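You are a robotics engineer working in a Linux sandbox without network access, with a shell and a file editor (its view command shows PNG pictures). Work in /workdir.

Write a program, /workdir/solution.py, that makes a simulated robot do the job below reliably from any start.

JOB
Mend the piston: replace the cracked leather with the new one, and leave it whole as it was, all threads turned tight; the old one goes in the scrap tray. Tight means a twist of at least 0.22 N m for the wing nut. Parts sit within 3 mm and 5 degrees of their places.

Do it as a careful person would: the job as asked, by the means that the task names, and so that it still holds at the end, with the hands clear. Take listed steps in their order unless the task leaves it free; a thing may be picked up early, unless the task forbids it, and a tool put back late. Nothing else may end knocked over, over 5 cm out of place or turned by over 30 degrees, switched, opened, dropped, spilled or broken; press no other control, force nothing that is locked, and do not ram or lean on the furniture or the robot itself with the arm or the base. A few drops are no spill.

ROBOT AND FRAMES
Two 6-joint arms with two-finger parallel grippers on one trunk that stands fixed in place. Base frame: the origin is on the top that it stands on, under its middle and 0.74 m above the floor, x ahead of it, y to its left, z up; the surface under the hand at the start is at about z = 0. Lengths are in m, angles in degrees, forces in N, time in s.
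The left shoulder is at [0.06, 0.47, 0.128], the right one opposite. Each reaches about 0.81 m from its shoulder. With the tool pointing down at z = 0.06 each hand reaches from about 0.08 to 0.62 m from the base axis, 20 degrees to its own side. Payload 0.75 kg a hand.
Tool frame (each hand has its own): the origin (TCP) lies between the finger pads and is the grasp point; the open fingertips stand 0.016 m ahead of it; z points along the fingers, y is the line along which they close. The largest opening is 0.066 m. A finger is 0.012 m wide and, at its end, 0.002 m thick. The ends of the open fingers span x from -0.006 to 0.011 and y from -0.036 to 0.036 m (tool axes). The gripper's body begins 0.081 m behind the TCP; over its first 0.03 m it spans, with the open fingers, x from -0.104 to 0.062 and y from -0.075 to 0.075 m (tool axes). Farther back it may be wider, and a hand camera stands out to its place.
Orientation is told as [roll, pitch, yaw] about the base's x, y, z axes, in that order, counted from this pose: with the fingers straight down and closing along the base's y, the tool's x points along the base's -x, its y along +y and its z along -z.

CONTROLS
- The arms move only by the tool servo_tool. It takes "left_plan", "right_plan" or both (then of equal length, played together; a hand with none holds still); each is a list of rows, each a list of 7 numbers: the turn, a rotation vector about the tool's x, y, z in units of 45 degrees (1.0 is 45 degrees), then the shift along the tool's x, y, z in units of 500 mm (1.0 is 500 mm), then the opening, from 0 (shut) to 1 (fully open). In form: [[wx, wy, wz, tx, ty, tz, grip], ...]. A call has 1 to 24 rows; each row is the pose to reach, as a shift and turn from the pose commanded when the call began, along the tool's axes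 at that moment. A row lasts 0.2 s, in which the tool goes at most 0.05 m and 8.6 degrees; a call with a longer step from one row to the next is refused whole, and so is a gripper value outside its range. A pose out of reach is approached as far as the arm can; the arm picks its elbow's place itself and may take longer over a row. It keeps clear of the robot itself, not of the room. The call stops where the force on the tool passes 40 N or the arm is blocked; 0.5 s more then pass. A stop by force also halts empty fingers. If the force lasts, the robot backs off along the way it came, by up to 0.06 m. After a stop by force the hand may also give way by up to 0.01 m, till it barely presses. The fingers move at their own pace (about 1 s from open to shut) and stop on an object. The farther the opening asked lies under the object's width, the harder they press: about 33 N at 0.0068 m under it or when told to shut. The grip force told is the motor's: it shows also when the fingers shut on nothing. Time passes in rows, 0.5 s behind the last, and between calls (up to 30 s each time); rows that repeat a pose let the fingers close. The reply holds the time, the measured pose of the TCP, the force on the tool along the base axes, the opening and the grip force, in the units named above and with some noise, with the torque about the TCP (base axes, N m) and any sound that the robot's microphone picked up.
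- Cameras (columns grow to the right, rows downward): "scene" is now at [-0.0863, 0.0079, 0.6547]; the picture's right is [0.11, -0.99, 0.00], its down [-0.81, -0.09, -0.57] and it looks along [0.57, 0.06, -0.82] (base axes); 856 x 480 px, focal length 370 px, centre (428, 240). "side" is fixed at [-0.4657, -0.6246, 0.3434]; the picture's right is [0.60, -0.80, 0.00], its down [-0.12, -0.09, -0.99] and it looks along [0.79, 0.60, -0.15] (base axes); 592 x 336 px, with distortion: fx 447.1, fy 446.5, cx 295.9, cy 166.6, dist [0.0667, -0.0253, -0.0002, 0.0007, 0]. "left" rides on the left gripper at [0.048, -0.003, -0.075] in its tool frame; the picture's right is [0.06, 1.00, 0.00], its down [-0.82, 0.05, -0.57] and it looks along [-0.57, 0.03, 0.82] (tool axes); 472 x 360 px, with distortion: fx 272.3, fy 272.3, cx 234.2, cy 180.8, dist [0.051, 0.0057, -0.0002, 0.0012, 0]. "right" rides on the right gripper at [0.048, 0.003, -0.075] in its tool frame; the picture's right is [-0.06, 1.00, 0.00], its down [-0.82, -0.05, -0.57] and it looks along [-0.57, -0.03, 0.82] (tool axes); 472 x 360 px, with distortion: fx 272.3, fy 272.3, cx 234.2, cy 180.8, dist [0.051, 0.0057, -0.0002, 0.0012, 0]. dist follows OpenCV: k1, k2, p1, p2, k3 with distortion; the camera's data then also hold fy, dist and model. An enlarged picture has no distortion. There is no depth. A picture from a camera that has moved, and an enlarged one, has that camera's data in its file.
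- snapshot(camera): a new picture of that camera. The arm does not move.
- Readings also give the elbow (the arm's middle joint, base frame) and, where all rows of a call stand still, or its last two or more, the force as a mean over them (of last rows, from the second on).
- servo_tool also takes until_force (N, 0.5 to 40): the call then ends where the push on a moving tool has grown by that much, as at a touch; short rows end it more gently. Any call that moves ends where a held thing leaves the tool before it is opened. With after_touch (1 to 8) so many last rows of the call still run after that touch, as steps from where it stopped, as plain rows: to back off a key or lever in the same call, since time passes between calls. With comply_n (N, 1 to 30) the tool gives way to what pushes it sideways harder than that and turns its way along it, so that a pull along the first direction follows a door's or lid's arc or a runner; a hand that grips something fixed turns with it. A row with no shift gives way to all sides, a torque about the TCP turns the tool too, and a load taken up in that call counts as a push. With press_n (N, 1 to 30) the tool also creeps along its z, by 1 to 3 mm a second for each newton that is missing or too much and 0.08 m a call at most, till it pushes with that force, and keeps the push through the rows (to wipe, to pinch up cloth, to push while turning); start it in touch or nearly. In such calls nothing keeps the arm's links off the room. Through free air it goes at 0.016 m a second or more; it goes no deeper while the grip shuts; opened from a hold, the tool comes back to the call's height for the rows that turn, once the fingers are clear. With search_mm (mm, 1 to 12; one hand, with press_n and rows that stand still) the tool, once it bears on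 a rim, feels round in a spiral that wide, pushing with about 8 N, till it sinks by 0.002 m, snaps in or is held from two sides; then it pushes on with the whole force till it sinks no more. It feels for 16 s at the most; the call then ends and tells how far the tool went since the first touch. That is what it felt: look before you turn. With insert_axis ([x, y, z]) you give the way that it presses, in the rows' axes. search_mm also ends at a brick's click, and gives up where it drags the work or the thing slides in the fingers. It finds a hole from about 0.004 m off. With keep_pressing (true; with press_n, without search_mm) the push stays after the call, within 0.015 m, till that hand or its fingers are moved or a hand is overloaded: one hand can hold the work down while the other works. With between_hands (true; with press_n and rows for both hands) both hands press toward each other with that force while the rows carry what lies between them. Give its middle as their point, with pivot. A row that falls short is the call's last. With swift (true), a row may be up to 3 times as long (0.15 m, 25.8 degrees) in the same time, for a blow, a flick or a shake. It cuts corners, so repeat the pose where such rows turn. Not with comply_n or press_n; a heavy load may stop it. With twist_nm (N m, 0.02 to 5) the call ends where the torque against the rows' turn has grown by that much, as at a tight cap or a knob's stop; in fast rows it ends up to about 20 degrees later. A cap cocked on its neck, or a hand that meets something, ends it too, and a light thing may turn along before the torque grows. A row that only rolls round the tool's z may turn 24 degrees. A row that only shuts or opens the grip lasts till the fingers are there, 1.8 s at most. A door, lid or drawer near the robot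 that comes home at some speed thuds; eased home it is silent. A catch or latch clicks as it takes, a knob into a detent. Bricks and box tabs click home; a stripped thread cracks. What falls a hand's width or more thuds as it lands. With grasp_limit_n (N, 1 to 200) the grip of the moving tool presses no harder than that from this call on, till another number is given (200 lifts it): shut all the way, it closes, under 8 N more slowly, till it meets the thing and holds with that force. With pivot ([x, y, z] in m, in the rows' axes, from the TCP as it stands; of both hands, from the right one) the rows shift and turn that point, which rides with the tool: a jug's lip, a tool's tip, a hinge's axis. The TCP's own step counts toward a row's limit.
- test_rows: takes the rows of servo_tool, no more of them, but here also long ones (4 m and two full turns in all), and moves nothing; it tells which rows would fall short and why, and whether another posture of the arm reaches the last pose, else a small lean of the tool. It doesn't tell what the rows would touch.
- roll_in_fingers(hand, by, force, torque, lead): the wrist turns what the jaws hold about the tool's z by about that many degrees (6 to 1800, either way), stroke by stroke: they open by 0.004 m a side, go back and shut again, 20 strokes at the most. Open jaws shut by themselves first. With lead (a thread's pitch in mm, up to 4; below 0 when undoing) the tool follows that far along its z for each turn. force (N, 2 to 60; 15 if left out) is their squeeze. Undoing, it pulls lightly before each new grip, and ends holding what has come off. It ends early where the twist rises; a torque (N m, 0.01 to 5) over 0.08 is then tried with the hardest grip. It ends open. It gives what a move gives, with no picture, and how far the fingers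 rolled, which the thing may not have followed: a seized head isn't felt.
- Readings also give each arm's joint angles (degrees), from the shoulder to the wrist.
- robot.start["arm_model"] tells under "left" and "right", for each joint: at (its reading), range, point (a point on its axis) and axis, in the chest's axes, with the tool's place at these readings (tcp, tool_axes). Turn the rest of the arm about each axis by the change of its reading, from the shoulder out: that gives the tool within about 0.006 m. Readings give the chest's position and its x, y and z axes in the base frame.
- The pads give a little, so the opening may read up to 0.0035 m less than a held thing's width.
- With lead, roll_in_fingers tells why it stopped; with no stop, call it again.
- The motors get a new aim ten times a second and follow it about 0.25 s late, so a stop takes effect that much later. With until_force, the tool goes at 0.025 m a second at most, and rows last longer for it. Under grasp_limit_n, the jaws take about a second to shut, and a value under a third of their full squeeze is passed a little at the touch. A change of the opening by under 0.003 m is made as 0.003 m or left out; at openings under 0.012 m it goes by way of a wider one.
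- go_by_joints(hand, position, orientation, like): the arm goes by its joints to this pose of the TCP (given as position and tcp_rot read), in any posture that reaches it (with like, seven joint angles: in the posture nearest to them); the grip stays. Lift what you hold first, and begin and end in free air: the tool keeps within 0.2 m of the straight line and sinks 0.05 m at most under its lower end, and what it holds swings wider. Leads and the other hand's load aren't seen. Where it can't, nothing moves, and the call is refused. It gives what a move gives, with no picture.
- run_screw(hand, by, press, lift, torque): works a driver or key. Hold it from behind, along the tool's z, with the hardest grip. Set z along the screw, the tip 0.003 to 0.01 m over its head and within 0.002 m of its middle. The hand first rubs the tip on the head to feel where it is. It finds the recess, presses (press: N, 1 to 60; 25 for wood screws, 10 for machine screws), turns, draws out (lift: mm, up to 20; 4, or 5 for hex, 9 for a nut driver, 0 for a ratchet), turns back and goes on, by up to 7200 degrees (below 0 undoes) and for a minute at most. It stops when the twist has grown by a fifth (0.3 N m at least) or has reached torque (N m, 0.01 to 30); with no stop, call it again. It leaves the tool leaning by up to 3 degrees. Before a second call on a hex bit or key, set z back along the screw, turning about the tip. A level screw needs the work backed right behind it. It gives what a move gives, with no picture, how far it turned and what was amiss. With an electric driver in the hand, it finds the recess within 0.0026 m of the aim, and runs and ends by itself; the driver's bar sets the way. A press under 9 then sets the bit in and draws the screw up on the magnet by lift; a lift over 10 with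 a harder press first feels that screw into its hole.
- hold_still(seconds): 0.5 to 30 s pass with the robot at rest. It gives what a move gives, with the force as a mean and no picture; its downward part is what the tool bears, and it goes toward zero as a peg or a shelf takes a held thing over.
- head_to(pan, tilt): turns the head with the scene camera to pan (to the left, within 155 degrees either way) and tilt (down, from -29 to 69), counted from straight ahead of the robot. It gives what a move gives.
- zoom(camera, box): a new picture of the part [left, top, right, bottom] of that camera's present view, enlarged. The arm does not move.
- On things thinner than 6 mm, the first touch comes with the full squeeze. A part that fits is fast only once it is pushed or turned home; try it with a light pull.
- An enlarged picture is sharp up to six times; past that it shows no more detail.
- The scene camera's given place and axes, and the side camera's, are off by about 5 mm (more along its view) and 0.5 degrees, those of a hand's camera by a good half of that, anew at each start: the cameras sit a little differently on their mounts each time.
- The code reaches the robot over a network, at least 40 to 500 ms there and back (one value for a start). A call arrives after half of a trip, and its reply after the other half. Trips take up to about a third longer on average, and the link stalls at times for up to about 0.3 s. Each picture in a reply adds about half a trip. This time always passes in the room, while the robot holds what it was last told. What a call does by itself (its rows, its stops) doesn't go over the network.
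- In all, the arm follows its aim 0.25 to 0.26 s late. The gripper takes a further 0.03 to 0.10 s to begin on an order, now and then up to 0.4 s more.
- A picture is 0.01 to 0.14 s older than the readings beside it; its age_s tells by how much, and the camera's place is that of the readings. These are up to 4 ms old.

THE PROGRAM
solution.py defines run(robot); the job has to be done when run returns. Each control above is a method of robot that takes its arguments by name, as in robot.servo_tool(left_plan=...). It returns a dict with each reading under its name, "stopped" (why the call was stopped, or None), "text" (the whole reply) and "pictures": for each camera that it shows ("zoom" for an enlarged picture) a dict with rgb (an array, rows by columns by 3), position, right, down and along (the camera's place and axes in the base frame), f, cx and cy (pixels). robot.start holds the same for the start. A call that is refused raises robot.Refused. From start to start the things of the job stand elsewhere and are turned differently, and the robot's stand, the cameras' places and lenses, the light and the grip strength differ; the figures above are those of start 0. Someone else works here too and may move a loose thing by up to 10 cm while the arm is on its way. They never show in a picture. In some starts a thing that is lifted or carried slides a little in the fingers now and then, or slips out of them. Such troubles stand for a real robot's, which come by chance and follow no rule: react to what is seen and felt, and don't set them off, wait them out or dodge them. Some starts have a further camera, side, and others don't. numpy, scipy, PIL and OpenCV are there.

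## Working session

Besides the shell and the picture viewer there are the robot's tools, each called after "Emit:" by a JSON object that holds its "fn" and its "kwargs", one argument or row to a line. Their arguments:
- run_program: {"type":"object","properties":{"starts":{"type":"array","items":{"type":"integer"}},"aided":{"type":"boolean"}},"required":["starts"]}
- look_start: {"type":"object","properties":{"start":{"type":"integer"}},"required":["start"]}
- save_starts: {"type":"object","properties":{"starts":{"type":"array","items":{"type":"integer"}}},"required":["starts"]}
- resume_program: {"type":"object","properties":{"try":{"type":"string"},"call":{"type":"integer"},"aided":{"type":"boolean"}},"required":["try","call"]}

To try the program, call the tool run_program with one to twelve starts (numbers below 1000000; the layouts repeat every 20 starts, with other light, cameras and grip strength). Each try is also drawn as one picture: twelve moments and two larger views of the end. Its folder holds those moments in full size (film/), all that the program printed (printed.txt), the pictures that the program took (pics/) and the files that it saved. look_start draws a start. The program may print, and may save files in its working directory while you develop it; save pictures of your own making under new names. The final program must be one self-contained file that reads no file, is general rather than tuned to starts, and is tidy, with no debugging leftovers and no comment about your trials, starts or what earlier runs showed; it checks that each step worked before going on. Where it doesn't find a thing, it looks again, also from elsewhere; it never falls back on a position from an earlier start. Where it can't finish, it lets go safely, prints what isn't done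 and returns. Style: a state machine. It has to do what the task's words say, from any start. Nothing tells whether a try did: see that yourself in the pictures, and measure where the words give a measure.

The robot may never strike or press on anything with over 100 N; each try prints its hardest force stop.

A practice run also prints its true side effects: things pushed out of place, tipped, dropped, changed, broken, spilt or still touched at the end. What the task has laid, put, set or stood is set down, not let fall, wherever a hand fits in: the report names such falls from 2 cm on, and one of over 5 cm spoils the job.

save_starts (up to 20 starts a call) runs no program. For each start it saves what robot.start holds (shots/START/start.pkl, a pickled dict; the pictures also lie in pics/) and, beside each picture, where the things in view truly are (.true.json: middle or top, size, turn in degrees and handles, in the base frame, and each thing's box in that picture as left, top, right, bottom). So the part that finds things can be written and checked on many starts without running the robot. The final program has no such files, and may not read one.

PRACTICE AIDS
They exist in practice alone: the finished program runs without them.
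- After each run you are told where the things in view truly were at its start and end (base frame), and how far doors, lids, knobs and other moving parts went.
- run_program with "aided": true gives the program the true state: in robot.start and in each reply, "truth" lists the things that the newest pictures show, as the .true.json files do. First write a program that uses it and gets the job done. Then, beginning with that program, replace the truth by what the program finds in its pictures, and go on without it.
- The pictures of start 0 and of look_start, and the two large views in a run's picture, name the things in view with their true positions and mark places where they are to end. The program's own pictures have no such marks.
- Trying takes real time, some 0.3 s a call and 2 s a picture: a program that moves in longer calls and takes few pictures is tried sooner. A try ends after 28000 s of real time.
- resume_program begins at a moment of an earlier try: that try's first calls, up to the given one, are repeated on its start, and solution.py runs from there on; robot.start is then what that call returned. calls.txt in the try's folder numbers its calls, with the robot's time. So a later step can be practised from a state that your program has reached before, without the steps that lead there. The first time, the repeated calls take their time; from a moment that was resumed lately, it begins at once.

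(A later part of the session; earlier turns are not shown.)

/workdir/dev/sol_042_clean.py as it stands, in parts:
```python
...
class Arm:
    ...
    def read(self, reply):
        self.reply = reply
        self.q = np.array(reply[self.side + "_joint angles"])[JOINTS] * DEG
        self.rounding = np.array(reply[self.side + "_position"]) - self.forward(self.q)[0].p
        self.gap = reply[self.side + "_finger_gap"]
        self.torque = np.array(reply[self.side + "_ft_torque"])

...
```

Emit:
{"fn": "run_program", "kwargs": {
  "starts": [112,113,114,115,116,117,118,119,126,133,145,157]
}}

```text
start 112: the program ran to its end; ended at 693 s after 427 calls; force stops 0; side effects: none; picture: runs/044_start112/film.png
truly, at the start (base frame, m): new leather middle [0.263, 0.043, 0.009], turned -68.0 degrees; brass spreader middle [0.22, 0.15, 0.079], turned -90.0 degrees; iron valve weight middle [0.22, 0.15, 0.099], turned -90.0 degrees; wing nut middle [0.22, 0.15, 0.12], turned -90.0 degrees; cracked leather middle [0.22, 0.15, 0.071], turned -90.0 degrees; scrap tray top [0.247, -0.115, 0.004], turned -64.0 degrees; piston leaflet middle [0.482, 0.225, 0.133], turned -85.0 degrees
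truly, at the end (base frame, m): new leather middle [0.221, 0.149, 0.071], turned -10.0 degrees; brass spreader middle [0.221, 0.149, 0.079], turned -73.0 degrees; iron valve weight middle [0.22, 0.151, 0.099], turned -91.0 degrees; wing nut middle [0.22, 0.15, 0.12], turned 7.0 degrees; cracked leather middle [0.248, -0.115, 0.013], turned 148.0 degrees; scrap tray top [0.247, -0.115, 0.004], turned -64.0 degrees; piston leaflet middle [0.482, 0.225, 0.133], turned -85.0 degrees; scrap tray middle [0.247, -0.115, 0.013], turned -64.0 degrees
The piston is mended.

start 113: the program ran to its end; ended at 733 s after 405 calls; force stops 0; side effects: none; picture: runs/044_start113/film.png
truly, at the start (base frame, m): new leather middle [0.382, -0.063, 0.009], turned -87.0 degrees; brass spreader middle [0.32, 0.05, 0.079], turned -90.0 degrees; iron valve weight middle [0.32, 0.05, 0.099], turned -90.0 degrees; wing nut middle [0.32, 0.05, 0.12], turned -90.0 degrees; cracked leather middle [0.32, 0.05, 0.071], turned -90.0 degrees; scrap tray top [0.28, -0.266, 0.004], turned -72.0 degrees; scrap tray middle [0.28, -0.266, 0.013], turned -72.0 degrees; piston leaflet middle [0.66, 0.161, 0.133], turned -80.0 degrees
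truly, at the end (base frame, m): new leather middle [0.32, 0.051, 0.071], turned -24.0 degrees; brass spreader middle [0.319, 0.051, 0.079], turned -108.0 degrees; iron valve weight middle [0.32, 0.051, 0.099], turned -96.0 degrees; wing nut middle [0.32, 0.05, 0.12], turned -8.0 degrees; cracked leather middle [0.28, -0.265, 0.013], turned 121.0 degrees; scrap tray top [0.28, -0.266, 0.004], turned -72.0 degrees; scrap tray middle [0.28, -0.266, 0.013], turned -72.0 degrees
The piston is mended.

start 114: the program ran to its end; ended at 847 s after 462 calls; force stops 0; side effects: none; picture: runs/044_start114/film.png
truly, at the start (base frame, m): new leather middle [0.13, 0.01, 0.009], turned -70.0 degrees; brass spreader middle [0.27, 0.0, 0.079], turned -90.0 degrees; iron valve weight middle [0.27, 0.0, 0.099], turned -90.0 degrees; wing nut middle [0.27, 0.0, 0.12], turned -90.0 degrees; cracked leather middle [0.27, 0.0, 0.071], turned -90.0 degrees; scrap tray top [0.224, -0.244, 0.004], turned -77.0 degrees; scrap tray middle [0.224, -0.244, 0.013], turned -77.0 degrees; piston leaflet middle [0.599, -0.092, 0.133], turned -72.0 degrees
truly, at the end (base frame, m): new leather middle [0.27, 0.001, 0.071], turned -60.0 degrees; brass spreader middle [0.269, -0.001, 0.079], turned -7.0 degrees; iron valve weight middle [0.271, 0.0, 0.099], turned -39.0 degrees; wing nut middle [0.27, 0.0, 0.12], turned -175.0 degrees; cracked leather middle [0.224, -0.244, 0.013], turned 154.0 degrees; scrap tray top [0.224, -0.244, 0.004], turned -77.0 degrees; scrap tray middle [0.224, -0.244, 0.013], turned -77.0 degrees
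Trouble: the spreader has left the left hand
The piston is mended.

start 115: the program ran to its end; ended at 640 s after 379 calls; force stops 0; side effects: none; picture: runs/044_start115/film.png
truly, at the start (base frame, m): new leather middle [0.233, 0.259, 0.009], turned 6.0 degrees; brass spreader middle [0.32, 0.15, 0.079], turned -90.0 degrees; iron valve weight middle [0.32, 0.15, 0.099], turned -90.0 degrees; wing nut middle [0.32, 0.15, 0.12], turned -90.0 degrees; cracked leather middle [0.32, 0.15, 0.071], turned -90.0 degrees; scrap tray top [0.247, -0.07, 0.004], turned -102.0 degrees; piston leaflet middle [0.56, 0.268, 0.133], turned -95.0 degrees
truly, at the end (base frame, m): new leather middle [0.32, 0.151, 0.071], turned 73.0 degrees; brass spreader middle [0.319, 0.15, 0.079], turned -88.0 degrees; iron valve weight middle [0.321, 0.15, 0.099], turned -115.0 degrees; wing nut middle [0.32, 0.15, 0.12], turned 17.0 degrees; cracked leather middle [0.25, -0.068, 0.013], turned -134.0 degrees; scrap tray top [0.247, -0.07, 0.004], turned -102.0 degrees; piston leaflet middle [0.56, 0.268, 0.133], turned -95.0 degrees
The piston is mended.

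start 116: the program ran to its end; ended at 843 s after 452 calls; force stops 0; side effects: none; picture: runs/044_start116/film.png
truly, at the start (base frame, m): new leather middle [0.149, 0.227, 0.009], turned -78.0 degrees; brass spreader middle [0.22, 0.05, 0.079], turned -90.0 degrees; iron valve weight middle [0.22, 0.05, 0.099], turned -90.0 degrees; wing nut middle [0.22, 0.05, 0.12], turned -90.0 degrees; cracked leather middle [0.22, 0.05, 0.071], turned -90.0 degrees; scrap tray top [0.18, -0.267, 0.004], turned -109.0 degrees; piston leaflet middle [0.546, 0.128, 0.133], turned -74.0 degrees; scrap tray middle [0.18, -0.267, 0.013], turned -109.0 degrees
truly, at the end (base frame, m): new leather middle [0.22, 0.049, 0.071], turned -18.0 degrees; brass spreader middle [0.22, 0.049, 0.079], turned -74.0 degrees; iron valve weight middle [0.221, 0.049, 0.099], turned -80.0 degrees; wing nut middle [0.22, 0.05, 0.12], turned -20.0 degrees; cracked leather middle [0.18, -0.267, 0.013], turned -116.0 degrees; scrap tray top [0.18, -0.267, 0.004], turned -109.0 degrees; scrap tray middle [0.18, -0.267, 0.013], turned -109.0 degrees; piston leaflet middle [0.546, 0.128, 0.133], turned -74.0 degrees
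Trouble: the spreader has left the left hand
Trouble: the spreader has left the left hand
The piston is mended.

start 117: the program ran to its end; ended at 1080 s after 506 calls; force stops 0; side effects: none; picture: runs/044_start117/film.png
truly, at the start (base frame, m): new leather middle [0.123, 0.088, 0.009], turned -57.0 degrees; brass spreader middle [0.27, 0.0, 0.079], turned -90.0 degrees; iron valve weight middle [0.27, 0.0, 0.099], turned -90.0 degrees; wing nut middle [0.27, 0.0, 0.12], turned -90.0 degrees; cracked leather middle [0.27, 0.0, 0.071], turned -90.0 degrees; scrap tray top [0.231, -0.215, 0.004], turned -76.0 degrees; scrap tray middle [0.231, -0.215, 0.013], turned -76.0 degrees; piston leaflet middle [0.59, -0.02, 0.133], turned -106.0 degrees
truly, at the end (base frame, m): new leather middle [0.27, -0.001, 0.071], turned 14.0 degrees; brass spreader middle [0.271, 0.001, 0.079], turned -78.0 degrees; iron valve weight middle [0.271, 0.0, 0.099], turned -96.0 degrees; wing nut middle [0.27, 0.0, 0.12], turned -12.0 degrees; cracked leather middle [0.232, -0.213, 0.013], turned 140.0 degrees; scrap tray top [0.231, -0.215, 0.004], turned -76.0 degrees; scrap tray middle [0.231, -0.215, 0.013], turned -76.0 degrees
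Trouble: the fingers have not got the wing nut
Trouble: the left hand does not get to its place
The piston is mended.

start 118: the program ran to its end; ended at 677 s after 402 calls; force stops 0; side effects: none; picture: runs/044_start118/film.png
truly, at the start (base frame, m): new leather middle [0.14, 0.016, 0.009], turned 51.0 degrees; brass spreader middle [0.27, 0.0, 0.079], turned -90.0 degrees; iron valve weight middle [0.27, 0.0, 0.099], turned -90.0 degrees; wing nut middle [0.27, 0.0, 0.12], turned -90.0 degrees; cracked leather middle [0.27, 0.0, 0.071], turned -90.0 degrees; scrap tray top [0.22, -0.199, 0.004], turned -123.0 degrees; scrap tray middle [0.22, -0.199, 0.013], turned -123.0 degrees; piston leaflet middle [0.603, 0.044, 0.133], turned -106.0 degrees
truly, at the end (base frame, m): new leather middle [0.271, -0.001, 0.071], turned 122.0 degrees; brass spreader middle [0.271, 0.0, 0.079], turned -94.0 degrees; iron valve weight middle [0.27, -0.001, 0.099], turned -79.0 degrees; wing nut middle [0.27, 0.0, 0.12], turned -16.0 degrees; cracked leather middle [0.222, -0.196, 0.013], turned -147.0 degrees; scrap tray top [0.22, -0.199, 0.004], turned -123.0 degrees; scrap tray middle [0.22, -0.199, 0.013], turned -123.0 degrees
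The piston is mended.

start 119: the program ran to its end; ended at 758 s after 403 calls; force stops 0; side effects: none; picture: runs/044_start119/film.png
truly, at the start (base frame, m): new leather middle [0.378, 0.227, 0.009], turned 171.0 degrees; brass spreader middle [0.32, 0.05, 0.079], turned -90.0 degrees; iron valve weight middle [0.32, 0.05, 0.099], turned -90.0 degrees; wing nut middle [0.32, 0.05, 0.12], turned -90.0 degrees; cracked leather middle [0.32, 0.05, 0.071], turned -90.0 degrees; scrap tray top [0.327, -0.23, 0.004], turned -68.0 degrees; scrap tray middle [0.327, -0.23, 0.013], turned -68.0 degrees; piston leaflet middle [0.63, -0.063, 0.133], turned -102.0 degrees
truly, at the end (base frame, m): new leather middle [0.32, 0.051, 0.071], turned -143.0 degrees; brass spreader middle [0.319, 0.05, 0.079], turned -87.0 degrees; iron valve weight middle [0.319, 0.05, 0.099], turned -90.0 degrees; wing nut middle [0.32, 0.05, 0.12], turned -10.0 degrees; cracked leather middle [0.328, -0.23, 0.013], turned 163.0 degrees; scrap tray top [0.327, -0.23, 0.004], turned -68.0 degrees; scrap tray middle [0.327, -0.23, 0.013], turned -68.0 degrees
The piston is mended.

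start 126: the program ran to its end; ended at 638 s after 392 calls; force stops 0; side effects: none; picture: runs/044_start126/film.png
truly, at the start (base frame, m): new leather middle [0.116, 0.306, 0.009], turned 133.0 degrees; brass spreader middle [0.17, 0.15, 0.079], turned -90.0 degrees; iron valve weight middle [0.17, 0.15, 0.099], turned -90.0 degrees; wing nut middle [0.17, 0.15, 0.12], turned -90.0 degrees; cracked leather middle [0.17, 0.15, 0.071], turned -90.0 degrees; scrap tray top [0.164, -0.12, 0.004], turned -116.0 degrees; piston leaflet middle [0.444, 0.212, 0.133], turned -87.0 degrees
truly, at the end (base frame, m): new leather middle [0.171, 0.15, 0.071], turned -169.0 degrees; brass spreader middle [0.171, 0.15, 0.079], turned -82.0 degrees; iron valve weight middle [0.17, 0.149, 0.099], turned -48.0 degrees; wing nut middle [0.17, 0.15, 0.12], turned -19.0 degrees; cracked leather middle [0.172, -0.108, 0.013], turned -146.0 degrees; scrap tray top [0.164, -0.12, 0.004], turned -116.0 degrees; piston leaflet middle [0.444, 0.212, 0.133], turned -87.0 degrees; scrap tray middle [0.164, -0.12, 0.013], turned -116.0 degrees
The piston is mended.

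start 133: the program ran to its end; ended at 713 s after 418 calls; force stops 0; side effects: none; picture: runs/044_start133/film.png
truly, at the start (base frame, m): new leather middle [0.382, -0.063, 0.009], turned -88.0 degrees; brass spreader middle [0.32, 0.05, 0.079], turned -90.0 degrees; iron valve weight middle [0.32, 0.05, 0.099], turned -90.0 degrees; wing nut middle [0.32, 0.05, 0.12], turned -90.0 degrees; cracked leather middle [0.32, 0.05, 0.071], turned -90.0 degrees; scrap tray top [0.28, -0.267, 0.004], turned -72.0 degrees; scrap tray middle [0.28, -0.267, 0.013], turned -72.0 degrees
truly, at the end (base frame, m): new leather middle [0.319, 0.051, 0.071], turned -25.0 degrees; brass spreader middle [0.32, 0.051, 0.079], turned -91.0 degrees; iron valve weight middle [0.319, 0.051, 0.099], turned -89.0 degrees; wing nut middle [0.32, 0.05, 0.12], turned -9.0 degrees; cracked leather middle [0.28, -0.265, 0.013], turned 128.0 degrees; scrap tray top [0.28, -0.266, 0.004], turned -72.0 degrees; scrap tray middle [0.28, -0.266, 0.013], turned -72.0 degrees
The piston is mended.

start 145: the program ran to its end; ended at 793 s after 460 calls; force stops 0; side effects: none; picture: runs/044_start145/film.png
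truly, at the start (base frame, m): new leather middle [0.407, 0.064, 0.009], turned 50.0 degrees; brass spreader middle [0.32, 0.0, 0.079], turned -90.0 degrees; iron valve weight middle [0.32, 0.0, 0.099], turned -90.0 degrees; wing nut middle [0.32, 0.0, 0.12], turned -90.0 degrees; cracked leather middle [0.32, 0.0, 0.071], turned -90.0 degrees; scrap tray top [0.417, -0.264, 0.004], turned -79.0 degrees; scrap tray middle [0.417, -0.264, 0.013], turned -79.0 degrees; piston leaflet middle [0.628, 0.121, 0.133], turned -100.0 degrees
truly, at the end (base frame, m): new leather middle [0.321, -0.001, 0.071], turned 48.0 degrees; brass spreader middle [0.32, -0.001, 0.079], turned -70.0 degrees; iron valve weight middle [0.321, 0.0, 0.099], turned -85.0 degrees; wing nut middle [0.32, 0.0, 0.12], turned -8.0 degrees; cracked leather middle [0.417, -0.263, 0.013], turned 128.0 degrees; scrap tray top [0.417, -0.264, 0.004], turned -79.0 degrees; scrap tray middle [0.417, -0.264, 0.013], turned -79.0 degrees
The piston is mended.

start 157: the program ran to its end; ended at 834 s after 463 calls; force stops 0; side effects: none; picture: runs/044_start157/film.png
truly, at the start (base frame, m): new leather middle [0.123, 0.088, 0.009], turned -57.0 degrees; brass spreader middle [0.27, 0.0, 0.079], turned -90.0 degrees; iron valve weight middle [0.27, 0.0, 0.099], turned -90.0 degrees; wing nut middle [0.27, 0.0, 0.12], turned -90.0 degrees; cracked leather middle [0.27, 0.0, 0.071], turned -90.0 degrees; scrap tray top [0.23, -0.215, 0.004], turned -76.0 degrees; scrap tray middle [0.23, -0.215, 0.013], turned -76.0 degrees; piston leaflet middle [0.59, -0.02, 0.133], turned -106.0 degrees
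truly, at the end (base frame, m): new leather middle [0.27, 0.001, 0.071], turned 9.0 degrees; brass spreader middle [0.269, 0.001, 0.079], turned -80.0 degrees; iron valve weight middle [0.269, 0.0, 0.099], turned -95.0 degrees; wing nut middle [0.27, 0.0, 0.12], turned 4.0 degrees; cracked leather middle [0.231, -0.214, 0.013], turned 143.0 degrees; scrap tray top [0.231, -0.215, 0.004], turned -76.0 degrees; scrap tray middle [0.231, -0.215, 0.013], turned -76.0 degrees
The piston is mended.
```

```bash
cd /workdir && md5sum solution.py dev/sol_042_clean.py && python3 -c "import ast;ast.parse(open('solution.py').read());print('parses')" && grep -nE "open\(|pickle|np\.load|imread|truth|imwrite" solution.py | head; ls runs/044_start117; cat runs/044_start117/printed.txt | tail -40
```

```text
6bc976248c7e15fa9c71d0d968383e66  solution.py
6bc976248c7e15fa9c71d0d968383e66  dev/sol_042_clean.py
parses
calls.txt
film
film.png
pics
printed.txt
solution.py
Trouble: the fingers have not got the wing nut
Trouble: the left hand does not get to its place
The piston is mended.
```

View /workdir/runs/044_start117/film.png

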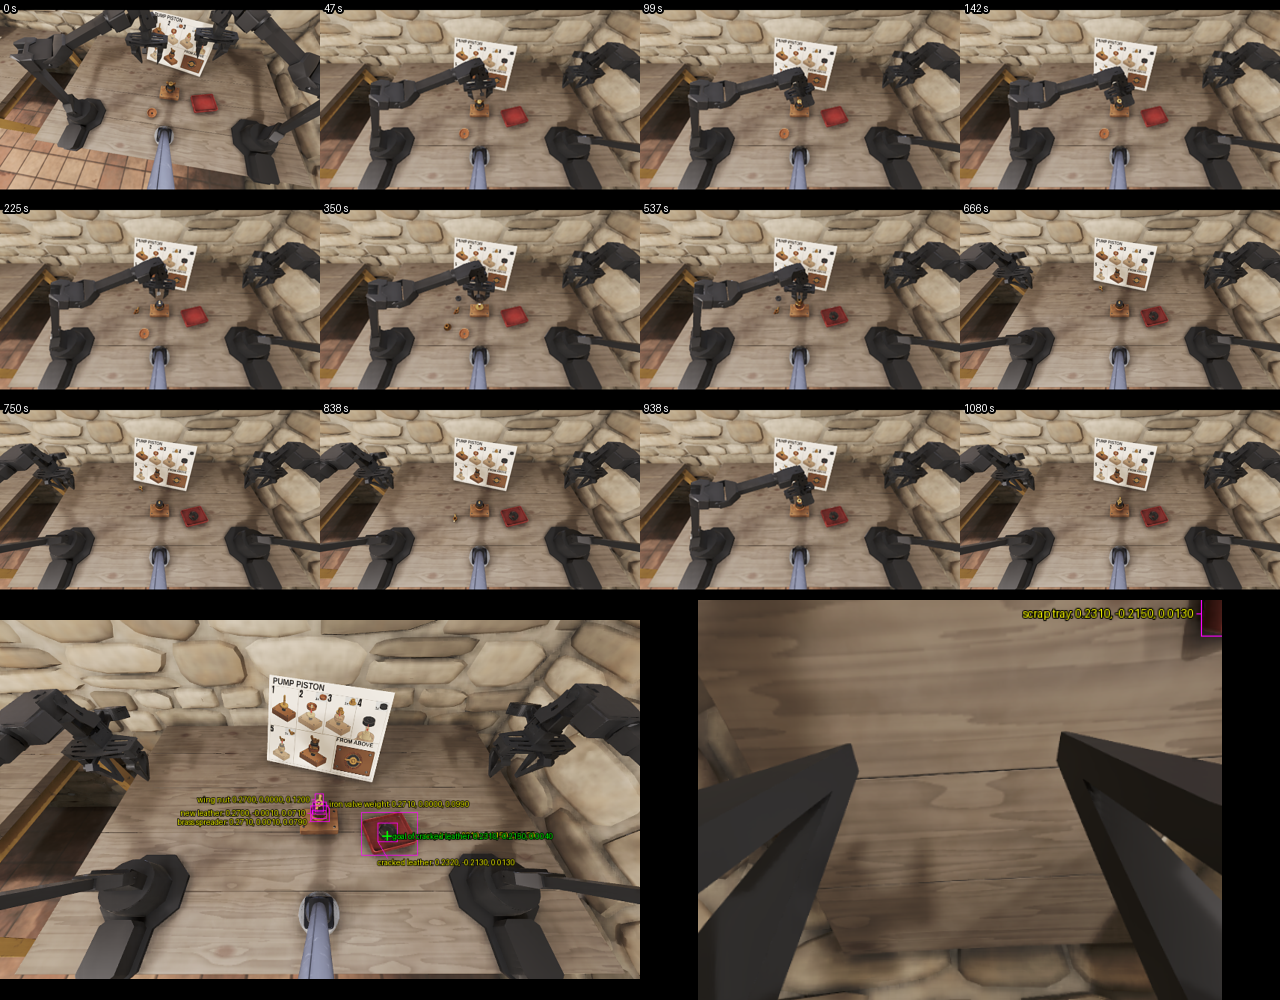

